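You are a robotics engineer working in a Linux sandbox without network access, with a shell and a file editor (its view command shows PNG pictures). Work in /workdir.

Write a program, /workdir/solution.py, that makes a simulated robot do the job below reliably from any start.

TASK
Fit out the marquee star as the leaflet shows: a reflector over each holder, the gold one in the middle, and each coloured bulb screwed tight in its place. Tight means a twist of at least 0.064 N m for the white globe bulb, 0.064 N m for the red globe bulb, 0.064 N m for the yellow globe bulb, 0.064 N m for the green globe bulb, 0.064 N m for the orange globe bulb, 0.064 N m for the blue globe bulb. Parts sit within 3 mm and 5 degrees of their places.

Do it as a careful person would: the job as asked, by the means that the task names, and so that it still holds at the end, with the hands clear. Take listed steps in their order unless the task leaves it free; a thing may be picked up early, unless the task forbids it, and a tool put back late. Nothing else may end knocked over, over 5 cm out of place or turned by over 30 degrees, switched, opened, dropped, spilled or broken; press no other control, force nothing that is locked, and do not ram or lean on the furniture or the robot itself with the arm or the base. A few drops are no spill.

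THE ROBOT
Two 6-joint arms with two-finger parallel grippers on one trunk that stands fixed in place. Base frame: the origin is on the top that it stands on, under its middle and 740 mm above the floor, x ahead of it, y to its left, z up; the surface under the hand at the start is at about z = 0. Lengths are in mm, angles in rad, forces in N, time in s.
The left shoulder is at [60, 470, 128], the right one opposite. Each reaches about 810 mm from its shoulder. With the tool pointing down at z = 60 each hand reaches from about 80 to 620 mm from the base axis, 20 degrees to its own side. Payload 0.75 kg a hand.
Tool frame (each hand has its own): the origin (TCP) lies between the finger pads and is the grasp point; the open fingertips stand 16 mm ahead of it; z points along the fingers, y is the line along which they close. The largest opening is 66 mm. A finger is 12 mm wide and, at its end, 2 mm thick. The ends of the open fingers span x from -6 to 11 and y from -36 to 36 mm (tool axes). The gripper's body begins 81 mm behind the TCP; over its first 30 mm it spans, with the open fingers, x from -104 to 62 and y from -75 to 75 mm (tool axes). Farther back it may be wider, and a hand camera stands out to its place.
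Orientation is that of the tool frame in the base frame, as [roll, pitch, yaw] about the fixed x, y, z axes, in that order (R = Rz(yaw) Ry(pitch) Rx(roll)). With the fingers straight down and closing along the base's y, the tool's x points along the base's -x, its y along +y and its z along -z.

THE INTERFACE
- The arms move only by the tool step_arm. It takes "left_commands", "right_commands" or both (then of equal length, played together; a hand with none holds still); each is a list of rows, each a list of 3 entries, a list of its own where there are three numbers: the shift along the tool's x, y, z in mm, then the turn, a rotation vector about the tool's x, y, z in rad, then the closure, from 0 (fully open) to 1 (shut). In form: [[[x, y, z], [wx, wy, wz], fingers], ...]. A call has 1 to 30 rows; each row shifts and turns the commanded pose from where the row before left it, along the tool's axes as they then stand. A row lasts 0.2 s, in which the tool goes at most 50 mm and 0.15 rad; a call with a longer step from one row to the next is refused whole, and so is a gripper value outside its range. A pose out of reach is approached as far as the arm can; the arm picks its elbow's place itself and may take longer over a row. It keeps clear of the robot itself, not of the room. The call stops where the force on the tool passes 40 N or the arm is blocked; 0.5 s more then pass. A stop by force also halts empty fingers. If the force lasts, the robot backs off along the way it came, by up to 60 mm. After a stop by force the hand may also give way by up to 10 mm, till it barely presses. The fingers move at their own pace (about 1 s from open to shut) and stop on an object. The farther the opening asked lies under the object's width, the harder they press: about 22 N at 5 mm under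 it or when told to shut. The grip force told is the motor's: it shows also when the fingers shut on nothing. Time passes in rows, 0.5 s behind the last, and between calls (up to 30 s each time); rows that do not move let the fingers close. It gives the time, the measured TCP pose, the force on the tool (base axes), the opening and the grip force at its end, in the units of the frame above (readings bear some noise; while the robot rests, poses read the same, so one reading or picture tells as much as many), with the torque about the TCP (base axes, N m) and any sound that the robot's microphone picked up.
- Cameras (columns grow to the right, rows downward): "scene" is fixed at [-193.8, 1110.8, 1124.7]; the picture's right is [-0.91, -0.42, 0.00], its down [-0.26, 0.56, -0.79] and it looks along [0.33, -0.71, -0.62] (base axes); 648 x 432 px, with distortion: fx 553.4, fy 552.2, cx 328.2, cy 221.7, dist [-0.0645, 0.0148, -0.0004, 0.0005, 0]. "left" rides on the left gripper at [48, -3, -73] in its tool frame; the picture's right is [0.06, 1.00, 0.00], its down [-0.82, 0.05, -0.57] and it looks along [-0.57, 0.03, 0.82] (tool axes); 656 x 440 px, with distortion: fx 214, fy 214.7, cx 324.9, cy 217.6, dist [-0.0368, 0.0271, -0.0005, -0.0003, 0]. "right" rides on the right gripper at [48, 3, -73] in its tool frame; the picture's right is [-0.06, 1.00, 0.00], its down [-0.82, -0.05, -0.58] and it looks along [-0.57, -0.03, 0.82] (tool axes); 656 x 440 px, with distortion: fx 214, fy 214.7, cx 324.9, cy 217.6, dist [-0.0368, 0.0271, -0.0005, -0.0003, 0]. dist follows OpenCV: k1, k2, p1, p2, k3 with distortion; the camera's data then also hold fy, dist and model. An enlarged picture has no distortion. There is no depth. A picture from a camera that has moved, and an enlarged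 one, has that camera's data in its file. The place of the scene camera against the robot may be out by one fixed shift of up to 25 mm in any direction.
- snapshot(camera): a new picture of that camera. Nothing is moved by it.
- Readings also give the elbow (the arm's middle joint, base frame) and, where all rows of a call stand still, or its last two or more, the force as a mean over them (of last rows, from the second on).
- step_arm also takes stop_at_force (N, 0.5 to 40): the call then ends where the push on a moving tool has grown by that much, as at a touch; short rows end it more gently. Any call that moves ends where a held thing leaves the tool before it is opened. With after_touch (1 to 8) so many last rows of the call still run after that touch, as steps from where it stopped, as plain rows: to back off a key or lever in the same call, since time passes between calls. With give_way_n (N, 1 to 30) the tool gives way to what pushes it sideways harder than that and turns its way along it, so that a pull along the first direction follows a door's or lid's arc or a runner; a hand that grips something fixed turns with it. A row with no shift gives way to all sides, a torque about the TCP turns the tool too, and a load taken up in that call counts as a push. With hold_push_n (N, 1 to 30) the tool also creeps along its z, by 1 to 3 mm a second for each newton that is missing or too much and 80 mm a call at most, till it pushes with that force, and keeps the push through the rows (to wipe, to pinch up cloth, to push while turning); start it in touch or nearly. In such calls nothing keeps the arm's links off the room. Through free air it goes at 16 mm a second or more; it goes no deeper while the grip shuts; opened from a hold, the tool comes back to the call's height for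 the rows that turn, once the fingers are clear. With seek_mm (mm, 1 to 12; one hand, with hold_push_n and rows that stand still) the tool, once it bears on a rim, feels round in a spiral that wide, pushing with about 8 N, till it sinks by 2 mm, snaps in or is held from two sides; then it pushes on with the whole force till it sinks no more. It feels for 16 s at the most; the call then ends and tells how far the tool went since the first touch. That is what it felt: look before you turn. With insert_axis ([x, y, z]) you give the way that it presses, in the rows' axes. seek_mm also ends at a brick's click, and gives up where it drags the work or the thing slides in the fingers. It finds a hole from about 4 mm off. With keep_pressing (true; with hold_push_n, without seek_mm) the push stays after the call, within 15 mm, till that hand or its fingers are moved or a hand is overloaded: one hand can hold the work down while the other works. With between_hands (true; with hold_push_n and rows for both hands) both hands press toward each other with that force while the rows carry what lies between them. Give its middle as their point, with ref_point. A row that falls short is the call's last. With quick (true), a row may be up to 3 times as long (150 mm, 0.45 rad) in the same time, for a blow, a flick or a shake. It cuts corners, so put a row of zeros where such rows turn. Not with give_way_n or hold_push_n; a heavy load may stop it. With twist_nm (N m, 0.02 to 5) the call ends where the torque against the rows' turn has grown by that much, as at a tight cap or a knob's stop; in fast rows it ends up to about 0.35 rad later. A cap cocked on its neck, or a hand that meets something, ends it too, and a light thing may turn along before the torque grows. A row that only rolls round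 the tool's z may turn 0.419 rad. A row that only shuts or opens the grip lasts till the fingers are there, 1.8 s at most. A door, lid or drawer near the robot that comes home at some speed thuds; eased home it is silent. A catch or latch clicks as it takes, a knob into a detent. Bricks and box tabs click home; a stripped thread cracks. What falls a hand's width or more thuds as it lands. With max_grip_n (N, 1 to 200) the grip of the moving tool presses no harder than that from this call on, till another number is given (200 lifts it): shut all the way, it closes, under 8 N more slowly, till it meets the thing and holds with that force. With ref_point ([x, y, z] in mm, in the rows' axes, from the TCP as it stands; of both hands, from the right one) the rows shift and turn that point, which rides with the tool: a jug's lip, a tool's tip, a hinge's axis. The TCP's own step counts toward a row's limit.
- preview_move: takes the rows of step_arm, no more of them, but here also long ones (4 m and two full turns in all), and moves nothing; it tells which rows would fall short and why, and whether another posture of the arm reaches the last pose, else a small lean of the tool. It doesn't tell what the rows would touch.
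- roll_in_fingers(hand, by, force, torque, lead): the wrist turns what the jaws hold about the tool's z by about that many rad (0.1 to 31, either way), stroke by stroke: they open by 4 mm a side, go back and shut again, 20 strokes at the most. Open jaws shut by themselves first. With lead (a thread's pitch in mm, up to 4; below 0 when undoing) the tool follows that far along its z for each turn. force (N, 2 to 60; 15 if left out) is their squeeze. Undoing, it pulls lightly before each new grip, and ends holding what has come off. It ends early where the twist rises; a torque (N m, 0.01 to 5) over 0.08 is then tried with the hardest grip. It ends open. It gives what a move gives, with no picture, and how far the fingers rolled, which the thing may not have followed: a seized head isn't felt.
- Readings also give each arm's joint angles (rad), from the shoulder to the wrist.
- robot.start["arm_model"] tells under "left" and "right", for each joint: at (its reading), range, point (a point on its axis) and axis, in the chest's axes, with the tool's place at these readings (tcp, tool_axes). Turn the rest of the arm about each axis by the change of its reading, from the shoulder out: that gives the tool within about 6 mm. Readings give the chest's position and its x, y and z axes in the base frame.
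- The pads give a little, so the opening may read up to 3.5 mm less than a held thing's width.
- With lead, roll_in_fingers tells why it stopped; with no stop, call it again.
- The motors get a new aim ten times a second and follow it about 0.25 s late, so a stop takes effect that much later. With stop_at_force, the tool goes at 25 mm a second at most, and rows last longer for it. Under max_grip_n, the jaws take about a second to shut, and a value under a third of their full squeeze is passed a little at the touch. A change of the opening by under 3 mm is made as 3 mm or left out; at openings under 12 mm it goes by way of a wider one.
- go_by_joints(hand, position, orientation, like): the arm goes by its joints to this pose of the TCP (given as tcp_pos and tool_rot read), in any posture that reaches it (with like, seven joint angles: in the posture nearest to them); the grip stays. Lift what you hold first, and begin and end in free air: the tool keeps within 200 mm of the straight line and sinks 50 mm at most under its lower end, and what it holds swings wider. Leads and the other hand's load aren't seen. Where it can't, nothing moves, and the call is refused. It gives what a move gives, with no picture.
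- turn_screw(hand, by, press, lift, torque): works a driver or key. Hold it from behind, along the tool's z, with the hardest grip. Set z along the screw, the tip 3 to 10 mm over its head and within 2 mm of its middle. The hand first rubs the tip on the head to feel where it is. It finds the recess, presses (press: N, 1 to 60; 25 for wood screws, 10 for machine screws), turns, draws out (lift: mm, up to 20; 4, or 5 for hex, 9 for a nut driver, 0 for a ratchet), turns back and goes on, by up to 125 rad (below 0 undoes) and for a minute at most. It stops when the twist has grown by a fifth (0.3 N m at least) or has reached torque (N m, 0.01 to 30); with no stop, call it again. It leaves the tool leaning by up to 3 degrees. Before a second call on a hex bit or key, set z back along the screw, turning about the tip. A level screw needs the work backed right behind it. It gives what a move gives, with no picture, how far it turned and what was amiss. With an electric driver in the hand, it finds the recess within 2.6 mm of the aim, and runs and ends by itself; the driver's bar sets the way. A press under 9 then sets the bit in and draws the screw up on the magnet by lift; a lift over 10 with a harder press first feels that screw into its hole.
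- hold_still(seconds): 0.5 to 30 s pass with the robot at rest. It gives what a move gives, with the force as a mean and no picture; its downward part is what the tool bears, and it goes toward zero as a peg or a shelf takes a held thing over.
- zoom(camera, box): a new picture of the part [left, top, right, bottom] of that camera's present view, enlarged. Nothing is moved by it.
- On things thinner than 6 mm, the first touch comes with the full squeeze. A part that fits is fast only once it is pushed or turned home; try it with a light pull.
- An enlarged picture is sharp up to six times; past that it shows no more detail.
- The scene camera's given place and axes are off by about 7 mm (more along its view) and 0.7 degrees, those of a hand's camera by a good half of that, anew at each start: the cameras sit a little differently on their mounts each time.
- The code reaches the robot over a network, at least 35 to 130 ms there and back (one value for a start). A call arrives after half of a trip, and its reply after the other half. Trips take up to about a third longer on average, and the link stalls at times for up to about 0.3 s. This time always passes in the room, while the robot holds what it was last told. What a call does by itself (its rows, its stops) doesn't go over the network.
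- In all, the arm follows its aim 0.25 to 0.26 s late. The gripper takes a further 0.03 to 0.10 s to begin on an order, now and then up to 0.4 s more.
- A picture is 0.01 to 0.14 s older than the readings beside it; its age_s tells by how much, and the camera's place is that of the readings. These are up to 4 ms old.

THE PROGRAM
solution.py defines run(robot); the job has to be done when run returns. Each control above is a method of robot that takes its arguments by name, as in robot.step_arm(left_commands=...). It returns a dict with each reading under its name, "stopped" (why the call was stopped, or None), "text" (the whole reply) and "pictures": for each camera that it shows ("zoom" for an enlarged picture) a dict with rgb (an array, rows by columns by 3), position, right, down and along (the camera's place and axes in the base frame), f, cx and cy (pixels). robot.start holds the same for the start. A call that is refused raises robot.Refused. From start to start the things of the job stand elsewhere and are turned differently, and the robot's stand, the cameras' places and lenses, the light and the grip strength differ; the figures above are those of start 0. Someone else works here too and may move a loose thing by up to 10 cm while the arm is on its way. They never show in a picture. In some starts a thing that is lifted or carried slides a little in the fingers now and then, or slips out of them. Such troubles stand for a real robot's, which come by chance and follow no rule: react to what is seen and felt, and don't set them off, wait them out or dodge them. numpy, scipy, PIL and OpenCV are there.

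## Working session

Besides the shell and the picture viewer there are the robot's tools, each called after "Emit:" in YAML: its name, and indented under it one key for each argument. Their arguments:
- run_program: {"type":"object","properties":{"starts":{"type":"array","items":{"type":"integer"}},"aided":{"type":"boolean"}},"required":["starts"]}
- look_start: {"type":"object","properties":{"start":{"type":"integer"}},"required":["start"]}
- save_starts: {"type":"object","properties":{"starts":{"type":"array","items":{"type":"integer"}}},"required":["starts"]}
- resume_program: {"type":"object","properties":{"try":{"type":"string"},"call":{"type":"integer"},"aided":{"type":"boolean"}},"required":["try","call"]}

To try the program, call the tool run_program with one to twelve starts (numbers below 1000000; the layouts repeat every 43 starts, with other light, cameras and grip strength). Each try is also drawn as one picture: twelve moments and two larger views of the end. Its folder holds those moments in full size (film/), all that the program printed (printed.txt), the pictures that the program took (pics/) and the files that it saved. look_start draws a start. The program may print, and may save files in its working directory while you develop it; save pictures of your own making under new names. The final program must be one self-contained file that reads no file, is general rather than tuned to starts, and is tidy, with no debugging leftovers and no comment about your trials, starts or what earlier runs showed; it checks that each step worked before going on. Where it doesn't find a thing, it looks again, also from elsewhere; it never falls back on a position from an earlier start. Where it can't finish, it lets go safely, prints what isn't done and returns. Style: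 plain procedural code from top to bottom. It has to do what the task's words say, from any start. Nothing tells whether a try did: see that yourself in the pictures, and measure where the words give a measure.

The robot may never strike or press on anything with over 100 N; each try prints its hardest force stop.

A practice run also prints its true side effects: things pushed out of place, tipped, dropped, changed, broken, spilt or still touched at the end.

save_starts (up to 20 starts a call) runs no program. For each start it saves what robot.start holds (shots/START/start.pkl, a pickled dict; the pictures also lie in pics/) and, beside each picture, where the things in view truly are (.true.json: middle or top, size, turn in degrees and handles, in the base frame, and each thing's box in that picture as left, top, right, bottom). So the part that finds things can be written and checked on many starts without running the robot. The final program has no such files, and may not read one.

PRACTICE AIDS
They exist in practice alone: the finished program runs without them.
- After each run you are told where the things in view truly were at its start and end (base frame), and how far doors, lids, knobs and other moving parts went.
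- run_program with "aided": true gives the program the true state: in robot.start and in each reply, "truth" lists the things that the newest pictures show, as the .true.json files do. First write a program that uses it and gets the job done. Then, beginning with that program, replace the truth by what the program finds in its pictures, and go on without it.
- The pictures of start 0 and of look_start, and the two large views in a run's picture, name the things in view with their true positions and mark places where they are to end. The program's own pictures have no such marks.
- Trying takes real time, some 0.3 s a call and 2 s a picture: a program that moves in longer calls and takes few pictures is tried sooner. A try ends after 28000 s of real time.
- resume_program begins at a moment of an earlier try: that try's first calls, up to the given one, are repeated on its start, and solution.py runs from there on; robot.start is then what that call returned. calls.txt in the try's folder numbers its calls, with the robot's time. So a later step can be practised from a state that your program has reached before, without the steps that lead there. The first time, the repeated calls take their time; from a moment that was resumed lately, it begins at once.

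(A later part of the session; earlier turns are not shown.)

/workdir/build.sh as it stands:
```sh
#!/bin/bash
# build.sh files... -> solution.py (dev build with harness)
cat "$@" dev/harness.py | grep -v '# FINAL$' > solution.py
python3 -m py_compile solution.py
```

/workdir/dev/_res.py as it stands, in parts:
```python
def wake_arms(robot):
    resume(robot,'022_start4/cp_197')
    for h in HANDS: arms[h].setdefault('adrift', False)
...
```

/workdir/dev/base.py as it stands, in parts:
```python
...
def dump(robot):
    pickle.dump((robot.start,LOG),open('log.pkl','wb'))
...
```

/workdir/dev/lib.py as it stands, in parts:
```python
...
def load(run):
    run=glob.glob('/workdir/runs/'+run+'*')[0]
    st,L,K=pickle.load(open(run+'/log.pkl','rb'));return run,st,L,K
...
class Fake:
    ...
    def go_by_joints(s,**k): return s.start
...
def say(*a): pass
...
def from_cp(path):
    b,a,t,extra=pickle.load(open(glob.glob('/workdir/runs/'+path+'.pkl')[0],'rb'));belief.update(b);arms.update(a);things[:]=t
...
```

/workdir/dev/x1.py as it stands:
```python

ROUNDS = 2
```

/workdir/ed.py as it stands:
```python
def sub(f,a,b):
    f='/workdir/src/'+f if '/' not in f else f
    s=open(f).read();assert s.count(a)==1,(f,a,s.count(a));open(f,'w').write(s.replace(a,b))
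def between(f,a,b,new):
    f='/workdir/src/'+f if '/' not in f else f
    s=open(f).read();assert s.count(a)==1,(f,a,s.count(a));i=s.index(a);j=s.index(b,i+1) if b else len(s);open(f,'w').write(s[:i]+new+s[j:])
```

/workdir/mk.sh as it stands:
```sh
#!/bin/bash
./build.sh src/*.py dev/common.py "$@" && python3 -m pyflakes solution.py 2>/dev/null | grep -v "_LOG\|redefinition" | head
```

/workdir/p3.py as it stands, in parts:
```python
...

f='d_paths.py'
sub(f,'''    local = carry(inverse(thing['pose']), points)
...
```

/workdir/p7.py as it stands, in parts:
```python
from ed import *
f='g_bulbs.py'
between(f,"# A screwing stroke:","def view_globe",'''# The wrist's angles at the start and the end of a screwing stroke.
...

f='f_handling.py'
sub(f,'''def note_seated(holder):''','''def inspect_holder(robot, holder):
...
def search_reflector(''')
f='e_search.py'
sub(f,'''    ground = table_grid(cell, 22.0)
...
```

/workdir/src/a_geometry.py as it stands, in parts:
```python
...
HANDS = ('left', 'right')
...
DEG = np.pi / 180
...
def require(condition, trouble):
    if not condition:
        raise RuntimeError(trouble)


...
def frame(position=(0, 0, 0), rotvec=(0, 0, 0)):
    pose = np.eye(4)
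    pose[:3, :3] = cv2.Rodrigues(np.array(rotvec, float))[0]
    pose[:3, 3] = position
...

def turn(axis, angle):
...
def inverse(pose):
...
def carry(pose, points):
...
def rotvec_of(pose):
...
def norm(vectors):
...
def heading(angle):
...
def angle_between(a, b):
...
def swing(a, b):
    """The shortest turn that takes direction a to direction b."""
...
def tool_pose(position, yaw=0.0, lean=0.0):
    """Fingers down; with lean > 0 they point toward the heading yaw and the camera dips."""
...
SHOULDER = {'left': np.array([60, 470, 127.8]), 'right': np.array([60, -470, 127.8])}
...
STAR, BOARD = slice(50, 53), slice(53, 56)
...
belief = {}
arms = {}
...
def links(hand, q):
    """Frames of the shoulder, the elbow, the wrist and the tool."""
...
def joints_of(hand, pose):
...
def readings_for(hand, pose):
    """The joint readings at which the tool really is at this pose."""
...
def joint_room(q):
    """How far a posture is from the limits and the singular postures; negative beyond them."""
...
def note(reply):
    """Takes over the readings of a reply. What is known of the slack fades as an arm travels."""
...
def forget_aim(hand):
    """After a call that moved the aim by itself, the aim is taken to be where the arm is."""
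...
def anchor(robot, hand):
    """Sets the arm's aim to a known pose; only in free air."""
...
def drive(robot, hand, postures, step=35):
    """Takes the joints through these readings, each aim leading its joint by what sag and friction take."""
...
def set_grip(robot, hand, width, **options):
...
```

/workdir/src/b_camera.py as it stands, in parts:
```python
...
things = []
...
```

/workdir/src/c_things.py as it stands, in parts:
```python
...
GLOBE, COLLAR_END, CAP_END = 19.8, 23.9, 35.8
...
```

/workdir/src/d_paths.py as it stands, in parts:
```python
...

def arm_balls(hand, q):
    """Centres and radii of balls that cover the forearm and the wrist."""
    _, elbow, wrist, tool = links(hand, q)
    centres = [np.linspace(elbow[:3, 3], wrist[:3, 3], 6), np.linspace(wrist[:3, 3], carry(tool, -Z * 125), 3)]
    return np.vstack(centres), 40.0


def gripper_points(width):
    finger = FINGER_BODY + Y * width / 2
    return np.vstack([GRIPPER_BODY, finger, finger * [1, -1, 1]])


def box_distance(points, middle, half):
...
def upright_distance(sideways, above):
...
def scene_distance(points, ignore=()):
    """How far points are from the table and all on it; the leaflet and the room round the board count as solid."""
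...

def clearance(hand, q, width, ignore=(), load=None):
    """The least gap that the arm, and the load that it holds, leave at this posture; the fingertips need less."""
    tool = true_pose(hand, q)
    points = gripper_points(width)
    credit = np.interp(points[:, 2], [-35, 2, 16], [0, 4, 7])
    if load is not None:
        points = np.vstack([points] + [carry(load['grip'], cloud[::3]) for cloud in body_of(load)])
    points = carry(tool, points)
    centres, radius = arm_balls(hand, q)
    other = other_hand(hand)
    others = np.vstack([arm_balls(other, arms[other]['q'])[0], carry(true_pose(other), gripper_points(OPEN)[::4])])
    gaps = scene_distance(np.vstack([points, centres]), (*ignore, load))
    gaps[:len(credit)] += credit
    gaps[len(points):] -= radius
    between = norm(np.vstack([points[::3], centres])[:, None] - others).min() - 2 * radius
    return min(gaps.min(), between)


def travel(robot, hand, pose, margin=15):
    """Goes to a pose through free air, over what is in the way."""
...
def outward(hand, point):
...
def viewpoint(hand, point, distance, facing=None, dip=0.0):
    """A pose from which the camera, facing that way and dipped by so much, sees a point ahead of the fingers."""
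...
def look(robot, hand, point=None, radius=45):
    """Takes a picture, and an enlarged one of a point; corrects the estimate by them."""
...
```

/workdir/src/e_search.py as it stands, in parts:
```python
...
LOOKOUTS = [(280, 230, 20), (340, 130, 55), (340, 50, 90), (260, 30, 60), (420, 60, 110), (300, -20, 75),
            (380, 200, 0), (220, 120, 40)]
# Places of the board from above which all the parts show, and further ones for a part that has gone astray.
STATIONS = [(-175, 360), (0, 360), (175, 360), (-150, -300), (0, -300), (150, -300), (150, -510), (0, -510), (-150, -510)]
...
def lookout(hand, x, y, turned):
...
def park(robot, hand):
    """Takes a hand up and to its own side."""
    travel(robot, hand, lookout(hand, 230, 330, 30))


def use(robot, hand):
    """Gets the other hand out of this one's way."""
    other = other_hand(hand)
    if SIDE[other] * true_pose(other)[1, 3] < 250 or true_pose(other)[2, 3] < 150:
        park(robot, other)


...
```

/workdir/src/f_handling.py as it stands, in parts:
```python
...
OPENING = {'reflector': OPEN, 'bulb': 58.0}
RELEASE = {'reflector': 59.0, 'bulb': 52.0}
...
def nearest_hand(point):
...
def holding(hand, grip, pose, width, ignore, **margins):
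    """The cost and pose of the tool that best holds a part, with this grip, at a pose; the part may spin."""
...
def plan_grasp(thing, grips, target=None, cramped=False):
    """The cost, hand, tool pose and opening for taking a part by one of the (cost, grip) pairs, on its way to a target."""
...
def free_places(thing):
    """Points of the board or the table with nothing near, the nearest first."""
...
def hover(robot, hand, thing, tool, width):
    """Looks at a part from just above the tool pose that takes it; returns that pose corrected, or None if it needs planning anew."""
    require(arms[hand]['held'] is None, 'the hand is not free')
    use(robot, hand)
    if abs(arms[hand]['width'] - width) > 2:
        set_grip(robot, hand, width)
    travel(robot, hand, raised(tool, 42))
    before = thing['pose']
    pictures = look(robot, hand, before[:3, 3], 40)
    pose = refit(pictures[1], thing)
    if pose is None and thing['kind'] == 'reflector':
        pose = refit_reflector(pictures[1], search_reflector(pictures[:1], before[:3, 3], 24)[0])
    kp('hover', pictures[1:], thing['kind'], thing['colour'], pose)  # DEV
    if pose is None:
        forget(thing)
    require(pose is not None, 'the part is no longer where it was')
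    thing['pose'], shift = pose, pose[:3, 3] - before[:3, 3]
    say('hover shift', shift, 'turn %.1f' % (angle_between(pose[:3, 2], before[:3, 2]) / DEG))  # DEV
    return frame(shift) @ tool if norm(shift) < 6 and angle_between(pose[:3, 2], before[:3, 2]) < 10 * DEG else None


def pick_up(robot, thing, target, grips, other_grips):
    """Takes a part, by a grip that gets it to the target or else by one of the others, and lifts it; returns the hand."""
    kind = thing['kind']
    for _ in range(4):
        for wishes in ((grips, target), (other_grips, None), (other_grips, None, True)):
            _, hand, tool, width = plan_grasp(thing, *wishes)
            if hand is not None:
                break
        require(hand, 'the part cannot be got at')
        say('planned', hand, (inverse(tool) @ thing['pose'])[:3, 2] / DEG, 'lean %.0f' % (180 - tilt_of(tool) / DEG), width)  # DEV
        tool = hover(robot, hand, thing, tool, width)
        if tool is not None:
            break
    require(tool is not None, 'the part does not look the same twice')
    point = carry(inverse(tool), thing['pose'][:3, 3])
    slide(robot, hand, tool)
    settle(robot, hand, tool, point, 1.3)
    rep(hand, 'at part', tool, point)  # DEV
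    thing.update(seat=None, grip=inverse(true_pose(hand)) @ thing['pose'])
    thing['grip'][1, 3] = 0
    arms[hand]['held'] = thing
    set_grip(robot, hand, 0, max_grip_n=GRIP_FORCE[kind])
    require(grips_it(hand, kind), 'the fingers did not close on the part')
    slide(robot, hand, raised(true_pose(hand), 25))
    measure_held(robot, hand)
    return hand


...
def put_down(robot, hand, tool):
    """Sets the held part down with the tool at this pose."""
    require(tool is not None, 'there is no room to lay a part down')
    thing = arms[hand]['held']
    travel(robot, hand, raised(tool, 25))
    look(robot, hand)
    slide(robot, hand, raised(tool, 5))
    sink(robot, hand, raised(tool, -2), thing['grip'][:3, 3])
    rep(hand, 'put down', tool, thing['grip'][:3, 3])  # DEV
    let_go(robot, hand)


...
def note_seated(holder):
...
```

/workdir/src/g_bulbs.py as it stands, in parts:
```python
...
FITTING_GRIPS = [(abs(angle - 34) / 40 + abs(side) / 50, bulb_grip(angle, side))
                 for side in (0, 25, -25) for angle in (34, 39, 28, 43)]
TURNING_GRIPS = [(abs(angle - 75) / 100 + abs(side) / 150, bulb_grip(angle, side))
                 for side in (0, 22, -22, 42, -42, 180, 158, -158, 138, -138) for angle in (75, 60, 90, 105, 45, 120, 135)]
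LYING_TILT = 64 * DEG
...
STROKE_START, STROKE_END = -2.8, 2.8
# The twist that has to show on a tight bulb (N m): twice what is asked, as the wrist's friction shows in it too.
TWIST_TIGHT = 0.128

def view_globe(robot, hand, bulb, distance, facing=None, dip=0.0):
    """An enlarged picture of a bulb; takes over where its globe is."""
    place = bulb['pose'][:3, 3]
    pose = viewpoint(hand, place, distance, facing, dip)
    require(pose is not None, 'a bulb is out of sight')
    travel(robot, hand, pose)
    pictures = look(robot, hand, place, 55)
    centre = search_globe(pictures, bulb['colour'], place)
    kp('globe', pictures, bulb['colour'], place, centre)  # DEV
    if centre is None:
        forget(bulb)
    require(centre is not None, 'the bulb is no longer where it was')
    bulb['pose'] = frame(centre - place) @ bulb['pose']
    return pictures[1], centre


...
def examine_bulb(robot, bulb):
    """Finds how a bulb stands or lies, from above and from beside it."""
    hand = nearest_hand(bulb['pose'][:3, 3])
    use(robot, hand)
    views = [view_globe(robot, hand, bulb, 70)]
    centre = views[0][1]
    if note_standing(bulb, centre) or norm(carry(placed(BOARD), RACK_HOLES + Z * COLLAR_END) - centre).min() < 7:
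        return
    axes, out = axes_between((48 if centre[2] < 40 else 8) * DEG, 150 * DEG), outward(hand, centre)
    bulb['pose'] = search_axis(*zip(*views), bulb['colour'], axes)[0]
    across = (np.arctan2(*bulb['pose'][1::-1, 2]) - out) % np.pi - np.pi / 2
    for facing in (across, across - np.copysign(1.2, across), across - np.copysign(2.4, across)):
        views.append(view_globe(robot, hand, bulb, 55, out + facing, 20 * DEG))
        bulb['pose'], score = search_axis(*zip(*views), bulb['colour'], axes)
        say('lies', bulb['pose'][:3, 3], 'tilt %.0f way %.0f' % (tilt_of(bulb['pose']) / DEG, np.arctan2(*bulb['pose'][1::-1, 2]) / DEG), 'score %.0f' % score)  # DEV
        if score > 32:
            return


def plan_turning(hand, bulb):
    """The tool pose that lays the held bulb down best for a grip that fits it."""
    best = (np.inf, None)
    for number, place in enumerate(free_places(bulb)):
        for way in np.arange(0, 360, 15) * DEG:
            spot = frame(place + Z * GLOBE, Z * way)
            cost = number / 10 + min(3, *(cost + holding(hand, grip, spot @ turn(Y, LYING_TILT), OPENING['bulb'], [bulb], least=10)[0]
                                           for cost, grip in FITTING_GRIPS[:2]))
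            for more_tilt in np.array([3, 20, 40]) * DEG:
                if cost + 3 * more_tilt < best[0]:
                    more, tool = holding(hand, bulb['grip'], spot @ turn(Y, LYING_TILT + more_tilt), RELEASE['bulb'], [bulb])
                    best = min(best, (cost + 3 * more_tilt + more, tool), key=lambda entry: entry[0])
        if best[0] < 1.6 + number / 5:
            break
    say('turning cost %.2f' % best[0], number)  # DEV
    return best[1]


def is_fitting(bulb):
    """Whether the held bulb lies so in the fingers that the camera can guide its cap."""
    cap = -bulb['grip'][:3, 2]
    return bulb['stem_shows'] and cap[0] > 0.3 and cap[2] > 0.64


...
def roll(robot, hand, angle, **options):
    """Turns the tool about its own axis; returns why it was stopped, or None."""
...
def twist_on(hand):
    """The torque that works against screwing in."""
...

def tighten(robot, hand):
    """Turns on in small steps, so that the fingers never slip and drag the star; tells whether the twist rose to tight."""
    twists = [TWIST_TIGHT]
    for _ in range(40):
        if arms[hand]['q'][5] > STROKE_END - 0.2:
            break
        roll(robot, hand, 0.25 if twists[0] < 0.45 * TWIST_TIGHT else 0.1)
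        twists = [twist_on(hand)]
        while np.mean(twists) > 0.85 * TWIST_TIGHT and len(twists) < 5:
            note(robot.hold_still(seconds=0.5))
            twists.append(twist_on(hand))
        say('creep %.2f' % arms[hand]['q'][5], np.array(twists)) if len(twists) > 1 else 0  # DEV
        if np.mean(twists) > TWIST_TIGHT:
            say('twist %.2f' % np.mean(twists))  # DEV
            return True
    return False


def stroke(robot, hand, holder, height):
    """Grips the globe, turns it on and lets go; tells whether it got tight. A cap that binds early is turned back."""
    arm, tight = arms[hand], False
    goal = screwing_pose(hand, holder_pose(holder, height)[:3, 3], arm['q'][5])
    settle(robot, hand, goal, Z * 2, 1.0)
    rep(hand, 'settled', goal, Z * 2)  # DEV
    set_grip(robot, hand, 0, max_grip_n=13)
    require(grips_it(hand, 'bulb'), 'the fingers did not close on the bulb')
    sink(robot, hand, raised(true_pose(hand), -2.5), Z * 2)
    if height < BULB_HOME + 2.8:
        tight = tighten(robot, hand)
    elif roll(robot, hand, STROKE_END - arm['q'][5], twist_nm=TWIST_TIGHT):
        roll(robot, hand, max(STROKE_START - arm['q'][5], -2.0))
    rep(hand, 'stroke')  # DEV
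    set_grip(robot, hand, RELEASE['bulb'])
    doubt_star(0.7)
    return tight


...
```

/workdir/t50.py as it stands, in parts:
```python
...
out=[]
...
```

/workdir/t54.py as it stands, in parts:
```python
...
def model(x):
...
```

```bash
cd /workdir && cat tr.py tr2.py; ls shots | sort -n | tr '\n' ' '; cat > t58.py <<'E'
from tr import things as truth
import numpy as np,glob
for s in sorted(int(f.split('/')[-1]) for f in glob.glob('shots/*')):
    T=truth(s);st=[t for t in T if t['name']=='marquee star'][0]
    P=[(np.hypot(t['centre'][0]-60,abs(t['centre'][1])-470),t['name'][:8],t['centre'],t['tilt']) for t in T if 'bulb' in t['name'] or 'reflector' in t['name']]
    P.sort();print(s,st['centre'],st['yaw'],len(P),' | '.join('%.0f %s %s %.0f'%p for p in P[:2]))
E
python3 t58.py
```

```text
import json,sys,glob
def things(s):
    out=[]
    for c in ['scene','right','left']:
        for t in json.load(open(f'shots/{s}/pics/000_{c}.true.json'))['things']:
            if not any(o['name']==t['name'] and o.get('centre')==t.get('centre') for o in out): out.append(t)
    return out
if __name__=='__main__':
  for s in map(int,sys.argv[1:]):
    print('---',s)
    for t in things(s):
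        print('  ',t['name'],t.get('centre'),t.get('size'),t.get('yaw'),t.get('tilt'),t.get('foot_top_z'),{k:v for k,v in t.items() if k not in('name','centre','size','yaw','tilt','foot_top_z','box','corners','own_corners')} or '')
from tr import *
import sys
for s in map(int,sys.argv[1:]):
    T=things(s)
    print('---',s, [ (t['name'][8:],t['centre'],t.get('yaw')) for t in T if t['name'].startswith('marquee')], [(t['name'],t['centre']) for t in T if not any(k in t['name'] for k in ['marquee','bulb','reflector','board'])])
    print('   R',' '.join('%s(%d,%d,%d|t%d)'%(t['name'][0],*t['centre'],t['tilt']) for t in T if 'reflector' in t['name']))
    print('   B',' '.join('%s(%d,%d,%d|t%d)'%(t['name'][0],*t['centre'],t['tilt']) for t in T if 'bulb' in t['name']))
0 1 2 3 4 5 6 7 8 9 10 11 12 13 14 15 16 17 18 19 20 21 22 23 24 25 26 27 28 29 0 [376.0, -47.0, 32.0] -90.0 12 164 blue glo [220.0, -433.0, 20.0] 90 | 258 silver r [204.0, 256.0, 15.0] 29
1 [376.0, -47.0, 32.0] -90.0 12 186 white gl [245.0, -454.0, 20.0] 90 | 295 silver r [279.0, 273.0, 20.0] 0
2 [376.0, -47.0, 32.0] -90.0 12 249 blue glo [308.0, -453.0, 20.0] 90 | 263 silver r [204.0, 250.0, 15.0] 29
3 [376.0, -47.0, 32.0] -90.0 12 295 silver r [279.0, 273.0, 20.0] 0 | 302 orange g [279.0, -262.0, 42.0] 0
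4 [376.0, -47.0, 32.0] -90.0 12 207 silver r [211.0, 329.0, 15.0] 25 | 221 blue glo [271.0, -535.0, 17.0] 64
5 [376.0, -47.0, 32.0] -90.0 12 217 blue glo [277.0, -464.0, 20.0] 90 | 255 silver r [216.0, 268.0, 20.0] 0
6 [326.0, -47.0, 32.0] -90.0 12 147 blue glo [207.0, -461.0, 20.0] 90 | 192 silver r [155.0, 303.0, 15.0] 30
7 [376.0, -47.0, 32.0] -90.0 11 258 silver r [204.0, 256.0, 15.0] 29 | 265 blue glo [324.0, -453.0, 20.0] 90
8 [376.0, -47.0, 32.0] -90.0 12 247 blue glo [306.0, -452.0, 20.0] 90 | 295 silver r [279.0, 273.0, 20.0] 0
9 [376.0, -47.0, 32.0] -90.0 12 156 white gl [216.0, -477.0, 20.0] 90 | 242 blue glo [279.0, -367.0, 42.0] 0
10 [376.0, -47.0, 32.0] -90.0 12 295 silver r [279.0, 273.0, 20.0] 0 | 302 orange g [279.0, -262.0, 42.0] 0
11 [376.0, -47.0, 32.0] -90.0 12 242 blue glo [279.0, -367.0, 42.0] 0 | 295 silver r [279.0, 273.0, 20.0] 0
12 [376.0, -47.0, 32.0] -90.0 12 236 blue glo [296.0, -461.0, 20.0] 90 | 247 silver r [204.0, 269.0, 15.0] 29
13 [376.0, -47.0, 32.0] -90.0 12 216 blue glo [275.0, -449.0, 20.0] 90 | 295 silver r [279.0, 273.0, 20.0] 0
14 [376.0, -47.0, 32.0] -90.0 12 219 gold ref [203.0, 304.0, 15.0] 27 | 295 silver r [279.0, 273.0, 20.0] 0
15 [376.0, -47.0, 32.0] -90.0 12 218 silver r [203.0, 305.0, 15.0] 27 | 228 blue glo [288.0, -463.0, 20.0] 90
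16 [376.0, -47.0, 32.0] -90.0 12 140 blue glo [199.0, -452.0, 20.0] 90 | 295 silver r [279.0, 273.0, 20.0] 0
17 [376.0, -47.0, 32.0] -90.0 12 295 silver r [279.0, 273.0, 20.0] 0 | 302 orange g [279.0, -262.0, 42.0] 0
18 [376.0, -47.0, 32.0] -90.0 12 231 white gl [290.0, -451.0, 20.0] 90 | 295 silver r [279.0, 273.0, 20.0] 0
19 [376.0, -47.0, 32.0] -90.0 12 209 blue glo [266.0, -437.0, 20.0] 90 | 295 silver r [279.0, 273.0, 20.0] 0
20 [376.0, -47.0, 32.0] -90.0 12 216 blue glo [276.0, -462.0, 20.0] 90 | 233 silver r [206.0, 289.0, 16.0] 34
21 [376.0, -47.0, 32.0] -90.0 12 189 white gl [249.0, -457.0, 16.0] 64 | 255 gold ref [206.0, 261.0, 16.0] 34
22 [376.0, -47.0, 32.0] -90.0 12 197 blue glo [256.0, -447.0, 20.0] 90 | 295 silver r [279.0, 273.0, 20.0] 0
23 [376.0, -47.0, 32.0] -90.0 12 224 blue glo [282.0, -437.0, 20.0] 90 | 295 silver r [279.0, 273.0, 20.0] 0
24 [376.0, -47.0, 32.0] -90.0 12 189 blue glo [248.0, -449.0, 20.0] 90 | 327 white gl [385.0, -436.0, 20.0] 90
25 [376.0, -47.0, 32.0] -90.0 12 295 silver r [279.0, 273.0, 20.0] 0 | 302 orange g [279.0, -262.0, 42.0] 0
26 [376.0, -47.0, 32.0] -90.0 12 156 white gl [214.0, -444.0, 20.0] 90 | 295 silver r [279.0, 273.0, 20.0] 0
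27 [376.0, -47.0, 32.0] -90.0 12 180 white gl [239.0, -452.0, 20.0] 90 | 295 silver r [279.0, 273.0, 20.0] 0
28 [376.0, -47.0, 32.0] -90.0 12 295 silver r [279.0, 273.0, 20.0] 0 | 297 blue glo [357.0, -463.0, 20.0] 90
29 [376.0, -47.0, 32.0] -90.0 12 167 white gl [223.0, -434.0, 20.0] 90 | 203 silver r [209.0, 332.0, 14.0] 24
```

```bash
cd /workdir && ls dev; grep -n "prev.pkl" -B32 -A3 runs/025_start1/solution.py | tail -45
```

```text
_res.py
base.py
cal.py
common.py
e1.py
e2.py
e3.py
e4.py
e5.py
e6.py
e7.py
e8.py
e9.py
harness.py
kin0.py
lib.py
x1.py
x2.py
1994-def as_picture(*a,**k):
1995-    p=_as_picture(*a,**k);p['call']=len(_LOG)-1;return p
1996-def dev_truth(robot):
1997-    T=robot.start['truth'];s=[t for t in T if t['name']=='marquee star'][0]
1998-    M=placed(STAR)@frame(-(np.array(s['centre'])-[23.6,0,0])*[1,1,0])
1999-    return [(t['name'].split()[0],'bulb' if 'bulb' in t['name'] else 'reflector',carry(M,t['centre']),t['tilt']) for t in T if 'bulb' in t['name'] or 'reflector' in t['name']]
2000-def rep(hand,tag,goal=None,pt=(0,0,0)):
2001-    r=arms[hand]['reply'];say(tag,'tcp',carry(true_pose(hand),pt),'miss',miss(hand,goal,pt) if goal is not None else '','F',np.array(r[hand+'_ft_force']),'T',np.array(r[hand+'_torque']),'w',r[hand+'_grip_width'],r[hand+'_grasp_force'],r.get('sound',''))
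2002-def watch(robot,hand,pt,tag,radius=35):
2003-    P=look(robot,hand,pt,radius);kp(tag,P);say('watch',tag,P[1]['call'])
2004-def tru(r,name):
2005-    return [(t['centre'],t['yaw'],t['tilt']) for t in r.get('truth',[]) if t['name'].startswith(name)]
2006-import copy as _copy
2007-def kl(p): keep('look',[{k:v for k,v in p.items() if k in('hand','q','width','zoom','f','centre','dist','pose','call')}],{h:arms[h]['mount'] for h in HANDS},belief['mean'].copy(),belief['cov'].copy(),_copy.deepcopy(things))
2008-
2009-def run(robot):
2010-    wake_arms(robot)
2011-    h='right';rng=np.random.default_rng(0);out=[]
2012-    drive(robot,h,[readings_for(h,tool_pose([330,-440,150],0,0))])
2013-    start=links(h,arms[h]['aim'])[3]
2014-    n=0
2015-    while n<420:
2016-        a=rng.uniform(-.3,1.3);p=SHOULDER[h]*[1,1,0]+heading(np.array(a))*rng.uniform(115,235)+Z*rng.choice([22,22,35,65,100])
2017-        pose=tool_pose(p,rng.uniform(0,6.3),rng.uniform(0,50)*DEG)@turn(Z,rng.uniform(0,6.3))
2018-        q=joints_of(h,pose)
2019-        if joint_room(q)<0: continue
2020-        n+=1
2021-        poses=[links(h,x)[3] for x in np.linspace(arms[h]['aim'],q,7)]
2022-        rows=[[m[:3,3].tolist(),rotvec_of(m).tolist(),0] for m in [inverse(a)@b for a,b in zip(poses,poses[1:])]]
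2023-        try: t=robot.preview_move(right_commands=rows)['text']
2024-        except robot.Refused as e: t='REFUSED '+str(e)
2025-        out.append((q,t))
2026:    _pickle.dump(out,open('prev.pkl','wb'))
2027-
2028-
2029-import pickle as _pickle, time as _time, traceback as _tb
```

```bash
cd /workdir && cat > dev/x3.py <<'E'

def run(robot):
    wake_arms(robot)
    h='right';rng=np.random.default_rng(1);out=[]
    drive(robot,h,[readings_for(h,tool_pose([330,-440,150],0,0))])
    for width in (58,52):
        set_grip(robot,h,width);n=0
        while n<330:
            a=rng.uniform(-.3,.7);p=SHOULDER[h]*[1,1,0]+heading(np.array(a))*rng.uniform(105,165)+Z*rng.uniform(10,32)
            pose=tool_pose(p,a+np.pi+rng.uniform(-1.2,1.2),rng.uniform(8,50)*DEG)@turn(Z,rng.uniform(0,6.3))
            q=joints_of(h,pose)
            c=carry(pose,[0,0,-126])-SHOULDER[h]*[1,1,0]-Z*35
            if joint_room(q)<0 or norm(c)<188: continue
            n+=1
            poses=[links(h,x)[3] for x in np.linspace(arms[h]['aim'],q,7)]
            rows=[[m[:3,3].tolist(),rotvec_of(m).tolist(),arms[h]['closure']] for m in [inverse(a)@b for a,b in zip(poses,poses[1:])]]
            try: t=robot.preview_move(right_commands=rows)['text']
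            except robot.Refused as e: t='REFUSED '+str(e)
            out.append((q,t,width))
    _pickle.dump(out,open('prev.pkl','wb'))
E
./mk.sh dev/x3.py
```

```text
(no output)
```

Emit:
run_program:
  starts: [1]

```text
start 1: the program ran to its end; ended at 56 s after 665 calls; force stops 0; side effects: none; picture: runs/026_start1/film.png
truly, at the start (base frame, mm): gold reflector middle [374.0, 273.0, 20.0], turned -90.0 degrees; silver reflector middle [469.0, 273.0, 20.0], turned -90.0 degrees; silver reflector middle [307.0, 157.0, 20.0], turned -177.0 degrees; silver reflector middle [374.0, 168.0, 20.0], turned -90.0 degrees; silver reflector middle [469.0, 168.0, 20.0], turned -90.0 degrees; silver reflector middle [279.0, 273.0, 20.0], turned -90.0 degrees; white globe bulb middle [245.0, -454.0, 20.0], turned -23.0 degrees; red globe bulb middle [374.0, -262.0, 42.0], turned -90.0 degrees; yellow globe bulb middle [489.0, -481.0, 17.0], turned 65.0 degrees; green globe bulb middle [445.0, -215.0, 31.0], turned 90.0 degrees; orange globe bulb middle [279.0, -262.0, 42.0], turned -90.0 degrees; blue globe bulb middle [401.0, -462.0, 20.0], turned -38.0 degrees; marquee star middle [376.0, -47.0, 32.0], turned -90.0 degrees; black project board middle [374.0, -47.0, 13.0], turned -90.0 degrees; marquee star leaflet middle [644.0, -47.0, 133.0], turned -90.0 degrees
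truly, at the end (base frame, mm): gold reflector middle [374.0, 273.0, 20.0], turned -90.0 degrees; silver reflector middle [469.0, 273.0, 20.0], turned -90.0 degrees; silver reflector middle [307.0, 157.0, 20.0], turned -177.0 degrees; silver reflector middle [374.0, 168.0, 20.0], turned -90.0 degrees; silver reflector middle [469.0, 168.0, 20.0], turned -90.0 degrees; silver reflector middle [279.0, 273.0, 20.0], turned -90.0 degrees; white globe bulb middle [245.0, -454.0, 20.0], turned -23.0 degrees; red globe bulb middle [374.0, -262.0, 42.0], turned -90.0 degrees; yellow globe bulb middle [489.0, -481.0, 17.0], turned 65.0 degrees; green globe bulb middle [445.0, -215.0, 31.0], turned 90.0 degrees; orange globe bulb middle [279.0, -262.0, 42.0], turned -90.0 degrees; blue globe bulb middle [401.0, -462.0, 20.0], turned -38.0 degrees; marquee star middle [376.0, -47.0, 32.0], turned -90.0 degrees; black project board middle [374.0, -47.0, 13.0], turned -90.0 degrees; marquee star leaflet middle [644.0, -47.0, 133.0], turned -90.0 degrees
```

```bash
cd /workdir && cat > t59.py <<'E'
exec(open('dev/lib.py').read())
import re,collections
from scipy.optimize import minimize
O=pickle.load(open('runs/026_start1/prev.pkl','rb'))+[(q,t,66) for q,t in pickle.load(open('runs/025_start1/prev.pkl','rb'))]
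h='right';ok=np.array(['every' in t for q,t,w in O]);Q=np.array([o[0] for o in O]);W=np.array([o[2] for o in O])
print(collections.Counter(re.search(r': ([^:]*?);',t)[1] if 'every' not in t else 'ok' for q,t,w in O))
T=np.array([links(h,q)[3] for q in Q]);S=SHOULDER[h]*[1,1,0];T[:,:3,3]-=S
def pts(L): return np.einsum('nij,kj->nki',T[:,:3,:3],np.array(L,float))+T[:,None,:3,3]
def col(P,lo,hi): return norm(P-Z*np.clip(P[...,2:],lo,hi))
def fit(model,x0,sd,n=5):
    R=[]
    for s in range(n):
        r=minimize(lambda x:np.logaddexp(0,-model(x)*(2*ok-1)/3).sum(),x0+np.random.default_rng(s).normal(0,sd,len(x0)),method='Powell');R.append(r)
    r=min(R,key=lambda r:r.fun);m=model(r.x);print(r.x.round(),'%.1f'%r.fun,'errors',((m>0)!=ok).sum(),'max bad %.0f min ok %.0f'%(m[~ok].max(),m[ok].min()));return r.x
def m1(x): return np.minimum(col(pts([[x[0],0,x[1]]]),x[2],x[3]).min(1)-x[4],col(pts([[x[5],x[6],x[7]],[x[5],-x[6],x[7]]]),x[2],x[3]).min(1)-x[8])
fit(m1,np.array([0,-126,0,35,196,8,42,-8,126.]),8)
def m2(x): return np.minimum(col(pts([[0,0,x[0]]]),x[1],x[2]).min(1)-x[3],col(pts([[0,0,x[4]]]),x[1],x[2]).min(1)-x[5])
fit(m2,np.array([-126,0,35,196,-8,126.]),8)
def m3(x): return np.minimum(col(pts([[x[6],x[7],x[0]],[x[6],-x[7],x[0]]]),x[1],x[2]).min(1)-x[3],col(pts([[x[8],x[9],x[4]],[x[8],-x[9],x[4]]]),x[10],x[11]).min(1)-x[5])
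fit(m3,np.array([-126,0,35,196,-8,126.,0,10,0,40,0,30]),8)
for w in (52,58,66):
    a=col(pts([[0,0,-126]]),0,35)[:,0]-196;b=col(pts([[8,42,-8],[8,-42,-8]]),0,35).min(1)-126
    k=(W==w)&(a>8);print(w,[(int(lo),ok[k&(b>lo)&(b<lo+5)].sum(),(~ok)[k&(b>lo)&(b<lo+5)].sum()) for lo in range(-30,25,5)])
E
python3 t59.py | sed 's/np.int64//g'
```

```text
Counter({'ok': 568, "the arm would meet the robot's body": 512})
[ -13. -156.   79.   51.  193.    1.   33.  -32.  138.] 203.3 errors 84 max bad 13 min ok -19
[-89.  42.  42. 183.  10. 134.] 457.8 errors 160 max bad 18 min ok -27
[-122.   -1.   40.  182.  -24.  134.   -9.   20.    1.   33.   75.   52.] 198.0 errors 85 max bad 10 min ok -19
52 [(-30, (0), (5)), (-25, (0), (14)), (-20, (2), (16)), (-15, (3), (13)), (-10, (11), (13)), (-5, (17), (4)), (0, (23), (5)), (5, (22), (5)), (10, (23), (1)), (15, (13), (0)), (20, (5), (0))]
58 [(-30, (0), (6)), (-25, (0), (14)), (-20, (0), (14)), (-15, (5), (17)), (-10, (5), (14)), (-5, (10), (14)), (0, (15), (8)), (5, (14), (4)), (10, (19), (2)), (15, (16), (0)), (20, (8), (0))]
66 [(-30, (0), (1)), (-25, (0), (2)), (-20, (0), (4)), (-15, (0), (6)), (-10, (0), (7)), (-5, (1), (7)), (0, (7), (0)), (5, (9), (1)), (10, (9), (0)), (15, (10), (1)), (20, (10), (0))]
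```

```bash
cd /workdir && python3 - <<'E'
s=open('t59.py').read();s=s[:s.index('def m1')]
s+='''
def fing(x,y,z):
    L=np.zeros((len(W),2,3));L[...,0]=x;L[...,2]=z;L[...,1]=(W/2+y)[:,None]*[1,-1]
    return np.einsum('nij,nkj->nki',T[:,:3,:3],L)+T[:,None,:3,3]
def cyl(P,r,top): return upright_distance(norm(P[...,:2])-r,P[...,2]-top)
def box(P,hx,hy,top): return box_distance(P,0,np.array([hx,hy,top]))
def m4(x): return np.minimum(col(pts([[x[0],0,x[1]]]),0,x[2]).min(1)-x[3],col(fing(*x[4:7]),0,x[7]).min(1)-x[8])
fit(m4,np.array([0,-140,45,196,0,8,-25,45,135.]),5,3)
def m5(x): return np.minimum(box(pts([[x[0],0,x[1]]]),x[9],x[10],x[2]).min(1)-x[3],box(fing(*x[4:7]),x[9],x[10],x[7]).min(1)-x[8])
fit(m5,np.array([0,-140,45,166,0,8,-25,45,105.,30,30]),5,3)
def m6(x): return np.minimum(cyl(pts([[x[0],0,x[1]]]),x[9],x[2]).min(1)-x[3],cyl(fing(*x[4:7]),x[9],x[7]).min(1)-x[8])
fit(m6,np.array([0,-140,45,166,0,8,-25,45,105.,30]),5,3)
def m7(x): 
    c=np.array([x[9],x[10],0]);return np.minimum(col(pts([[x[0],0,x[1]]])-c,0,x[2]).min(1)-x[3],col(fing(*x[4:7])-c,0,x[7]).min(1)-x[8])
fit(m7,np.array([0,-140,45,196,0,8,-25,45,135.,0,0]),5,3)
def m8(x): 
    return np.min([col(pts([[x[0],0,x[1]]]),0,x[2]).min(1)-x[3],col(fing(*x[4:7]),0,x[7]).min(1)-x[8],col(pts([[x[9],x[10],x[11]],[x[9],-x[10],x[11]]]),0,x[12]).min(1)-x[13]],0)
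fit(m8,np.array([0,-140,45,196,0,8,-25,45,135.,0,60,-85,100,120]),5,3)
'''
open('t60.py','w').write(s)
E
python3 t60.py
```

```text
Counter({'ok': 568, "the arm would meet the robot's body": 512})
[ -14. -165.   29.  210.    0.    5.  -32.   48.  138.] 194.3 errors 90 max bad 11 min ok -19
[ -18. -165.   52.  163.    1.    7.  -36.   65.   92.   42.   30.] 149.5 errors 67 max bad 11 min ok -10
[ -15. -166.   61.  165.    0.    5.  -33.   56.  105.   33.] 188.0 errors 86 max bad 12 min ok -12
[ -16. -163.   25.  206.    1.    5.  -33.   49.  130.    8.    5.] 188.9 errors 92 max bad 10 min ok -18
[ -15. -159.   31.  204.    0.    4.  -28.   48.  137.    5.   56.  -89.   40.  142.] 184.1 errors 87 max bad 10 min ok -19
```

```bash
cd /workdir && python3 - <<'E'
s=open('t60.py').read();s=s[:s.index('def m4')]
s+='''
def m5(x): return np.minimum(box(pts([[x[0],0,x[1]]]),*x[2:5]).min(1)-x[5],box(fing(0,*x[6:8]),*x[2:5]).min(1)-x[8])
x=fit(m5,np.array([-18,-165,42,30,58,163,7,-36,92.]),2,4)
m=m5(x.round());print([(lo,int(ok[(m>lo)&(m<=lo+3)].sum()),int((~ok)[(m>lo)&(m<=lo+3)].sum())) for lo in range(-12,15,3)])
'''
open('t61.py','w').write(s)
E
python3 t61.py
```

```text
Counter({'ok': 568, "the arm would meet the robot's body": 512})
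[ -17. -167.   40.   30.   63.  156.    7.  -36.   94.] 151.0 errors 68 max bad 11 min ok -10
[(-12, 1, 56), (-9, 2, 40), (-6, 10, 44), (-3, 25, 24), (0, 34, 18), (3, 46, 9), (6, 40, 3), (9, 28, 2), (12, 38, 0)]
```

View /workdir/shots/6/pics/000_scene.png

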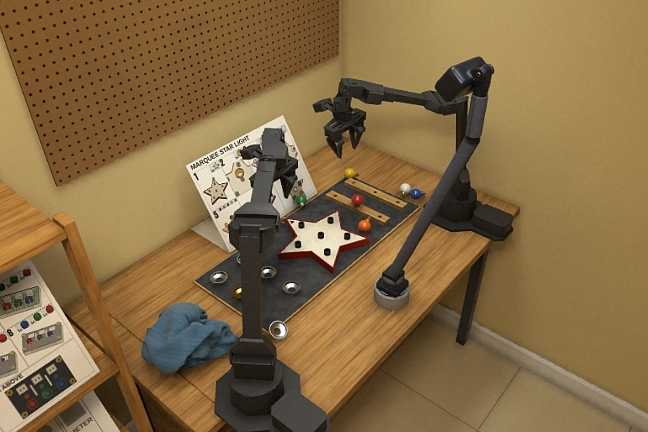

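```bash
cd /workdir && python3 - <<'E'
from ed import *
between('d_paths.py','def arm_balls','def gripper_points','''def arm_balls(hand, q):
    """Centres and radii of balls that cover the elbow, the forearm and the wrist."""
    shoulder, elbow, wrist, tool = links(hand, q)
    centres = [carry(shoulder, [-70, 0, 294]), np.linspace(elbow[:3, 3], wrist[:3, 3], 6),
               np.linspace(wrist[:3, 3], carry(tool, -Z * 125), 3)]
    return np.vstack(centres), 40.0


''')
sub('d_paths.py','''def clearance(hand''','''def foot_gap(hand, q, width):
    """How much nearer to the arm's own foot the robot would let the wrist and the fingers go."""
    points = carry(links(hand, q)[3], [[-17, 0, -167], [0, width / 2 + 7, -36], [0, -width / 2 - 7, -36]])
    return (box_distance(points, SHOULDER[hand] * [1, 1, 0], np.array([40, 30, 63])) - [159, 97, 97]).min()


def clearance(hand''')
sub('d_paths.py','return min(gaps.min(), between)','return min(gaps.min(), between, foot_gap(hand, q, width))')
sub('e_search.py','''    """Gets the other hand out of this one's way."""
''','''    """Gets the other hand out of this one's way."""
    require(arms[hand]['held'] is None, 'the hand is not free')
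''')
sub('f_handling.py','''    require(arms[hand]['held'] is None, 'the hand is not free')
''','')
sub('f_handling.py',"thing.update(seat=None, grip=","thing.update(seat=None, taken_at=tool, grip=")
sub('f_handling.py','''    """Sets the held part down with the tool at this pose."""
    require(tool is not None, 'there is no room to lay a part down')
    thing = arms[hand]['held']
''','''    """Sets the held part down with the tool at this pose, or without one where it was taken."""
    thing = arms[hand]['held']
    tool = thing['taken_at'] if tool is None else tool
''')
between('g_bulbs.py','def plan_turning','def is_fitting','''def plan_turning(hand, bulb):
    """The tool pose that lays the held bulb down best for a grip that fits it."""
    hanging = angle_between(bulb['grip'][:3, 2], -Z)
    tilts = np.unique(np.clip(LYING_TILT + np.array([3, 20, 40, 70]) * DEG, hanging - 45 * DEG, hanging + 45 * DEG))
    best = (np.inf, None)
    for number, place in enumerate(free_places(bulb)):
        for way in np.arange(0, 360, 15) * DEG:
            lying = frame(place + Z * GLOBE, Z * way) @ turn(Y, LYING_TILT)
            cost = number / 10 + min(3, *(cost + holding(hand, grip, lying, OPENING['bulb'], [bulb], least=10)[0]
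                                           for cost, grip in FITTING_GRIPS[:2]))
            for tilt in tilts:
                if cost + 3 * (tilt - tilts[0]) < best[0]:
                    pose = frame(place + Z * max(GLOBE, CAP_END * np.cos(tilt) + 4), Z * way) @ turn(Y, tilt)
                    more, tool = holding(hand, bulb['grip'], pose, RELEASE['bulb'], [bulb])
                    best = min(best, (cost + 3 * (tilt - tilts[0]) + more, tool), key=lambda entry: entry[0])
        if best[0] < 1.4 + number / 3:
            break
    say('turning cost %.2f' % best[0], number)  # DEV
    return best[1]


''')
between('g_bulbs.py','# The twist that has to show','def view_globe','''# Twists (N m), with the wrist's friction in them: where the cap begins to seat, when it is tight, and at the thread's end.
TWIST_RISING, TWIST_TIGHT, TWIST_AT_END = 0.055, 0.1, 0.17


''')
between('g_bulbs.py','def tighten','def stroke','''def tighten(robot, hand):
    """Turns on in small steps, so that the fingers never slip and drag the star; tells whether the bulb got tight."""
    twists = [TWIST_RISING]
    while arms[hand]['q'][5] < STROKE_END - 0.2 and len(twists) < 70:
        roll(robot, hand, 0.25 if max(twists[-2:]) < TWIST_RISING else 0.06)
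        readings = [twist_on(hand)]
        while np.mean(readings) > TWIST_RISING and len(readings) < 3:
            note(robot.hold_still(seconds=0.5))
            readings.append(twist_on(hand))
        twists.append(np.mean(readings))
        if twists[-1] > TWIST_AT_END or (len(twists) > 9 and np.percentile(twists[-9:], 25) > TWIST_TIGHT):
            say('twist %.2f' % twists[-1], 'at %.2f' % arms[hand]['q'][5], np.array(twists[-12:]))  # DEV
            return True
    say('not tight', np.array(twists[-12:]))  # DEV
    return False


''')
sub('g_bulbs.py',"twist_nm=TWIST_TIGHT)","twist_nm=0.75 * TWIST_AT_END)")
sub('g_bulbs.py',"max_grip_n=13","max_grip_n=15")
E
cat > t62.py <<'E'
exec(open('dev/lib.py').read())
from_cp('022_start4/cp_65');belief['mean'][:50]=0;things[:]=[]
belief['mean'][STAR]=[352.3,-47,0];belief['mean'][BOARD]=[374,-47,0]
arms['left']['q']=readings_for('left',lookout('left',230,330,30))
for p in [(230,330,30),(260,330,30),(280,340,30),(270,360,30)]+LOOKOUTS:
    q=readings_for('right',lookout('right',*p));print(p,q,'%.0f'%clearance('right',q,66),arm_balls('right',q)[0][0])
print(arm_balls('right',np.array([.8,-.44,2.07,0,1,0]))[0][0])
E
python3 t62.py; grep -n "def anchor" -A12 src/a_geometry.py
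```

```text
(230, 330, 30) [ 0.69 -0.36  1.9   0.    1.46  0.17] 30 [ -70.32 -577.32  378.47]
(260, 330, 30) [ 0.61 -0.28  1.85  0.    1.43  0.09] 52 [ -61.05 -554.73  391.44]
(280, 340, 30) [ 0.53 -0.24  1.82  0.    1.42  0.01] 67 [ -58.36 -539.94  396.94]
(270, 360, 30) [ 0.48 -0.3   1.86 -0.    1.44 -0.04] 66 [ -76.47 -541.48  387.81]
(280, 230, 20) [ 0.83 -0.01  1.61 -0.    1.4   0.48] 84 [  11.38 -523.04  421.33]
(340, 130, 55) [ 0.88  0.38  1.16  0.    1.47 -0.08] 163 [  87.59 -436.5   426.89]
(340, 50, 90) [ 0.98  0.63  0.78 -0.    1.59 -0.59] 140 [ 125.14 -372.29  406.27]
(260, 30, 60) [ 1.14  0.54  0.92 -0.    1.54  0.1 ] 108 [  97.73 -387.    415.94]
(420, 60, 110) [ 0.85  0.87  0.36  0.    1.77 -1.07] 157 [ 179.07 -334.39  370.22]
(300, -20, 75) [ 1.12  0.87  0.36 -0.    1.77 -0.19] 68 [ 139.38 -307.93  370.22]
(380, 200, 0) [0.7  0.3  1.26 0.   1.44 0.7 ] 150 [  75.69 -456.76  429.32]
(220, 120, 40) [1.14 0.19 1.4  0.   1.41 0.44] 102 [  54.22 -482.65  429.7 ]
[ -71.37 -605.26  363.98]
207:def anchor(robot, hand):
208-    """Sets the arm's aim to a known pose; only in free air."""
209-    arm = arms[hand]
210-    forget_aim(hand)
211-    pose = links(hand, arm['aim'])[3]
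212-    note(robot.go_by_joints(hand=hand, position=pose[:3, 3].tolist(), like=list(arm['reply'][hand + '_joint angles']),
213-                            orientation=Rotation.from_matrix(pose[:3, :3]).as_euler('xyz').tolist()))
214-    arm['adrift'] = False
215-
216-
217-def pieces(hand, a, b, step):
218-    """The way between two postures, cut so that no piece shifts or turns the tool by too much."""
219-    postures = np.linspace(a, b, 5)
```

```bash
cd /workdir && python3 - <<'E'
from ed import *
between('a_geometry.py','def anchor','def pieces','''def anchor(robot, hand):
    """Sets the arm's aim to a known pose; only in free air."""
    arm = arms[hand]
    forget_aim(hand)
    pose = links(hand, arm['aim'])[3]
    try:
        note(robot.go_by_joints(hand=hand, position=pose[:3, 3].tolist(), like=list(arm['reply'][hand + '_joint angles']),
                                orientation=Rotation.from_matrix(pose[:3, :3]).as_euler('xyz').tolist()))
        arm['adrift'] = False
    except robot.Refused as refusal:
        print('anchor: %s' % refusal)


''')
sub('e_search.py',"# Places of the board from above","PARKING = (270, 345, 30)\n# Places of the board from above")
s=open('src/e_search.py').read().replace('lookout(hand, 230, 330, 30)','lookout(hand, *PARKING)');open('src/e_search.py','w').write(s)
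E
cat > t53.py <<'E'
exec(open('dev/lib.py').read())
from tr import things as truth
import time
things=[]
from_cp('022_start4/cp_65');belief['mean'][:50]=0
for h in HANDS: arms[h]['q']=readings_for(h,lookout(h,*PARKING))
for s in map(int,sys.argv[1:]):
    T=truth(s);st=[t for t in T if t['name']=='marquee star'][0]['centre']
    belief['mean'][STAR]=[st[0]-23.7,-47,0];belief['mean'][BOARD]=[st[0]-2,-47,0]
    B=[t for t in T if 'bulb' in t['name']]
    for t in B:
        if t['tilt']<20: continue
        things[:]=[];[note_seated(h) for h in range(6)]
        things+= [{'kind':'bulb','pose':frame(np.array(o['centre'])+Z*4),'seat':None} for o in B if o is not t]
        res='';v='';t0=time.time();tilt=(64 if t['centre'][2]<21 else t['tilt'])*DEG
        for way in range(0,360,30):
            ax=heading(np.array(way*DEG))*np.sin(tilt)+Z*np.cos(tilt)
            c=np.array(t['centre'])+8*ax
            if t['centre'][2]<21: c[2]=19.8
            b={'kind':'bulb','pose':frame(c)@swing(Z,ax),'seat':None}
            if scene_distance(b['pose'][:3,3][None])[0]<15 or scene_distance(carry(b['pose'],-Z*32)[None])[0]<1: res+='.';continue
            res+='T' if plan_grasp(b,TURNING_GRIPS)[1] else 'c' if plan_grasp(b,TURNING_GRIPS,None,True)[1] else 'X'
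        c=np.array(t['centre'],float);h=nearest_hand(c)
        v=''.join('v' if viewpoint(h,c,*a) is not None else '-' for a in [(70,)]+[(55,outward(h,c)+f,20*DEG) for f in np.arange(-1.5,1.6,.75)])
        if 'X' in res or 'c' in res or 'T' not in res or '-' in v: print(s,t['name'][0],t['centre'],t['tilt'],'yaw',t['yaw'],res,v,'%.0fs'%(time.time()-t0),flush=True)
E
(timeout 550 python3 t53.py 0 1 6 9 14 > o1.txt &  timeout 550 python3 t53.py 16 26 29 27 21 > o2.txt; wait); cat o1.txt o2.txt
```

```text
6 g [482.0, -155.0, 31.0] 101 yaw -132.0 TTTcTTTTTcTT vvvvvv 10s
6 b [207.0, -461.0, 20.0] 90 yaw 140.0 TTTXTTTTTTcT vvvvvv 12s
14 g [534.0, -212.0, 31.0] 103 yaw 57.0 TTccTTTTTccT vvvvvv 12s
16 r [395.0, -225.0, 30.0] 90 yaw 94.0 cTTTTTcT...T vvvvvv 9s
16 b [199.0, -452.0, 20.0] 90 yaw -137.0 TTTcTTTTTTTT vvvvvv 10s
26 b [382.0, -605.0, 20.0] 90 yaw -90.0 TTTTTTTTTTTT vvvvv- 11s
27 r [358.0, -222.0, 30.0] 90 yaw 94.0 cTTTTTcTTTTT vvvvvv 12s
```

```bash
cd /workdir && python3 - <<'E'
from ed import *
between('g_bulbs.py','def view_globe','    pictures = look(','''def view_globe(robot, hand, bulb, pose):
    """An enlarged picture of a bulb from this pose; takes over where its globe is."""
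    place = bulb['pose'][:3, 3]
    travel(robot, hand, pose)
''')
sub('g_bulbs.py','''    views = [view_globe(robot, hand, bulb, 70)]
''','''    pose = viewpoint(hand, bulb['pose'][:3, 3], 70)
    require(pose is not None, 'a bulb is out of sight')
    views = [view_globe(robot, hand, bulb, pose)]
''')
sub('g_bulbs.py','''        views.append(view_globe(robot, hand, bulb, 55, out + facing, 20 * DEG))
''','''        pose = viewpoint(hand, bulb['pose'][:3, 3], 55, out + facing, 20 * DEG)
        if pose is None:
            continue
        views.append(view_globe(robot, hand, bulb, pose))
''')
E
./mk.sh dev/x1.py
```

```text
(no output)
```

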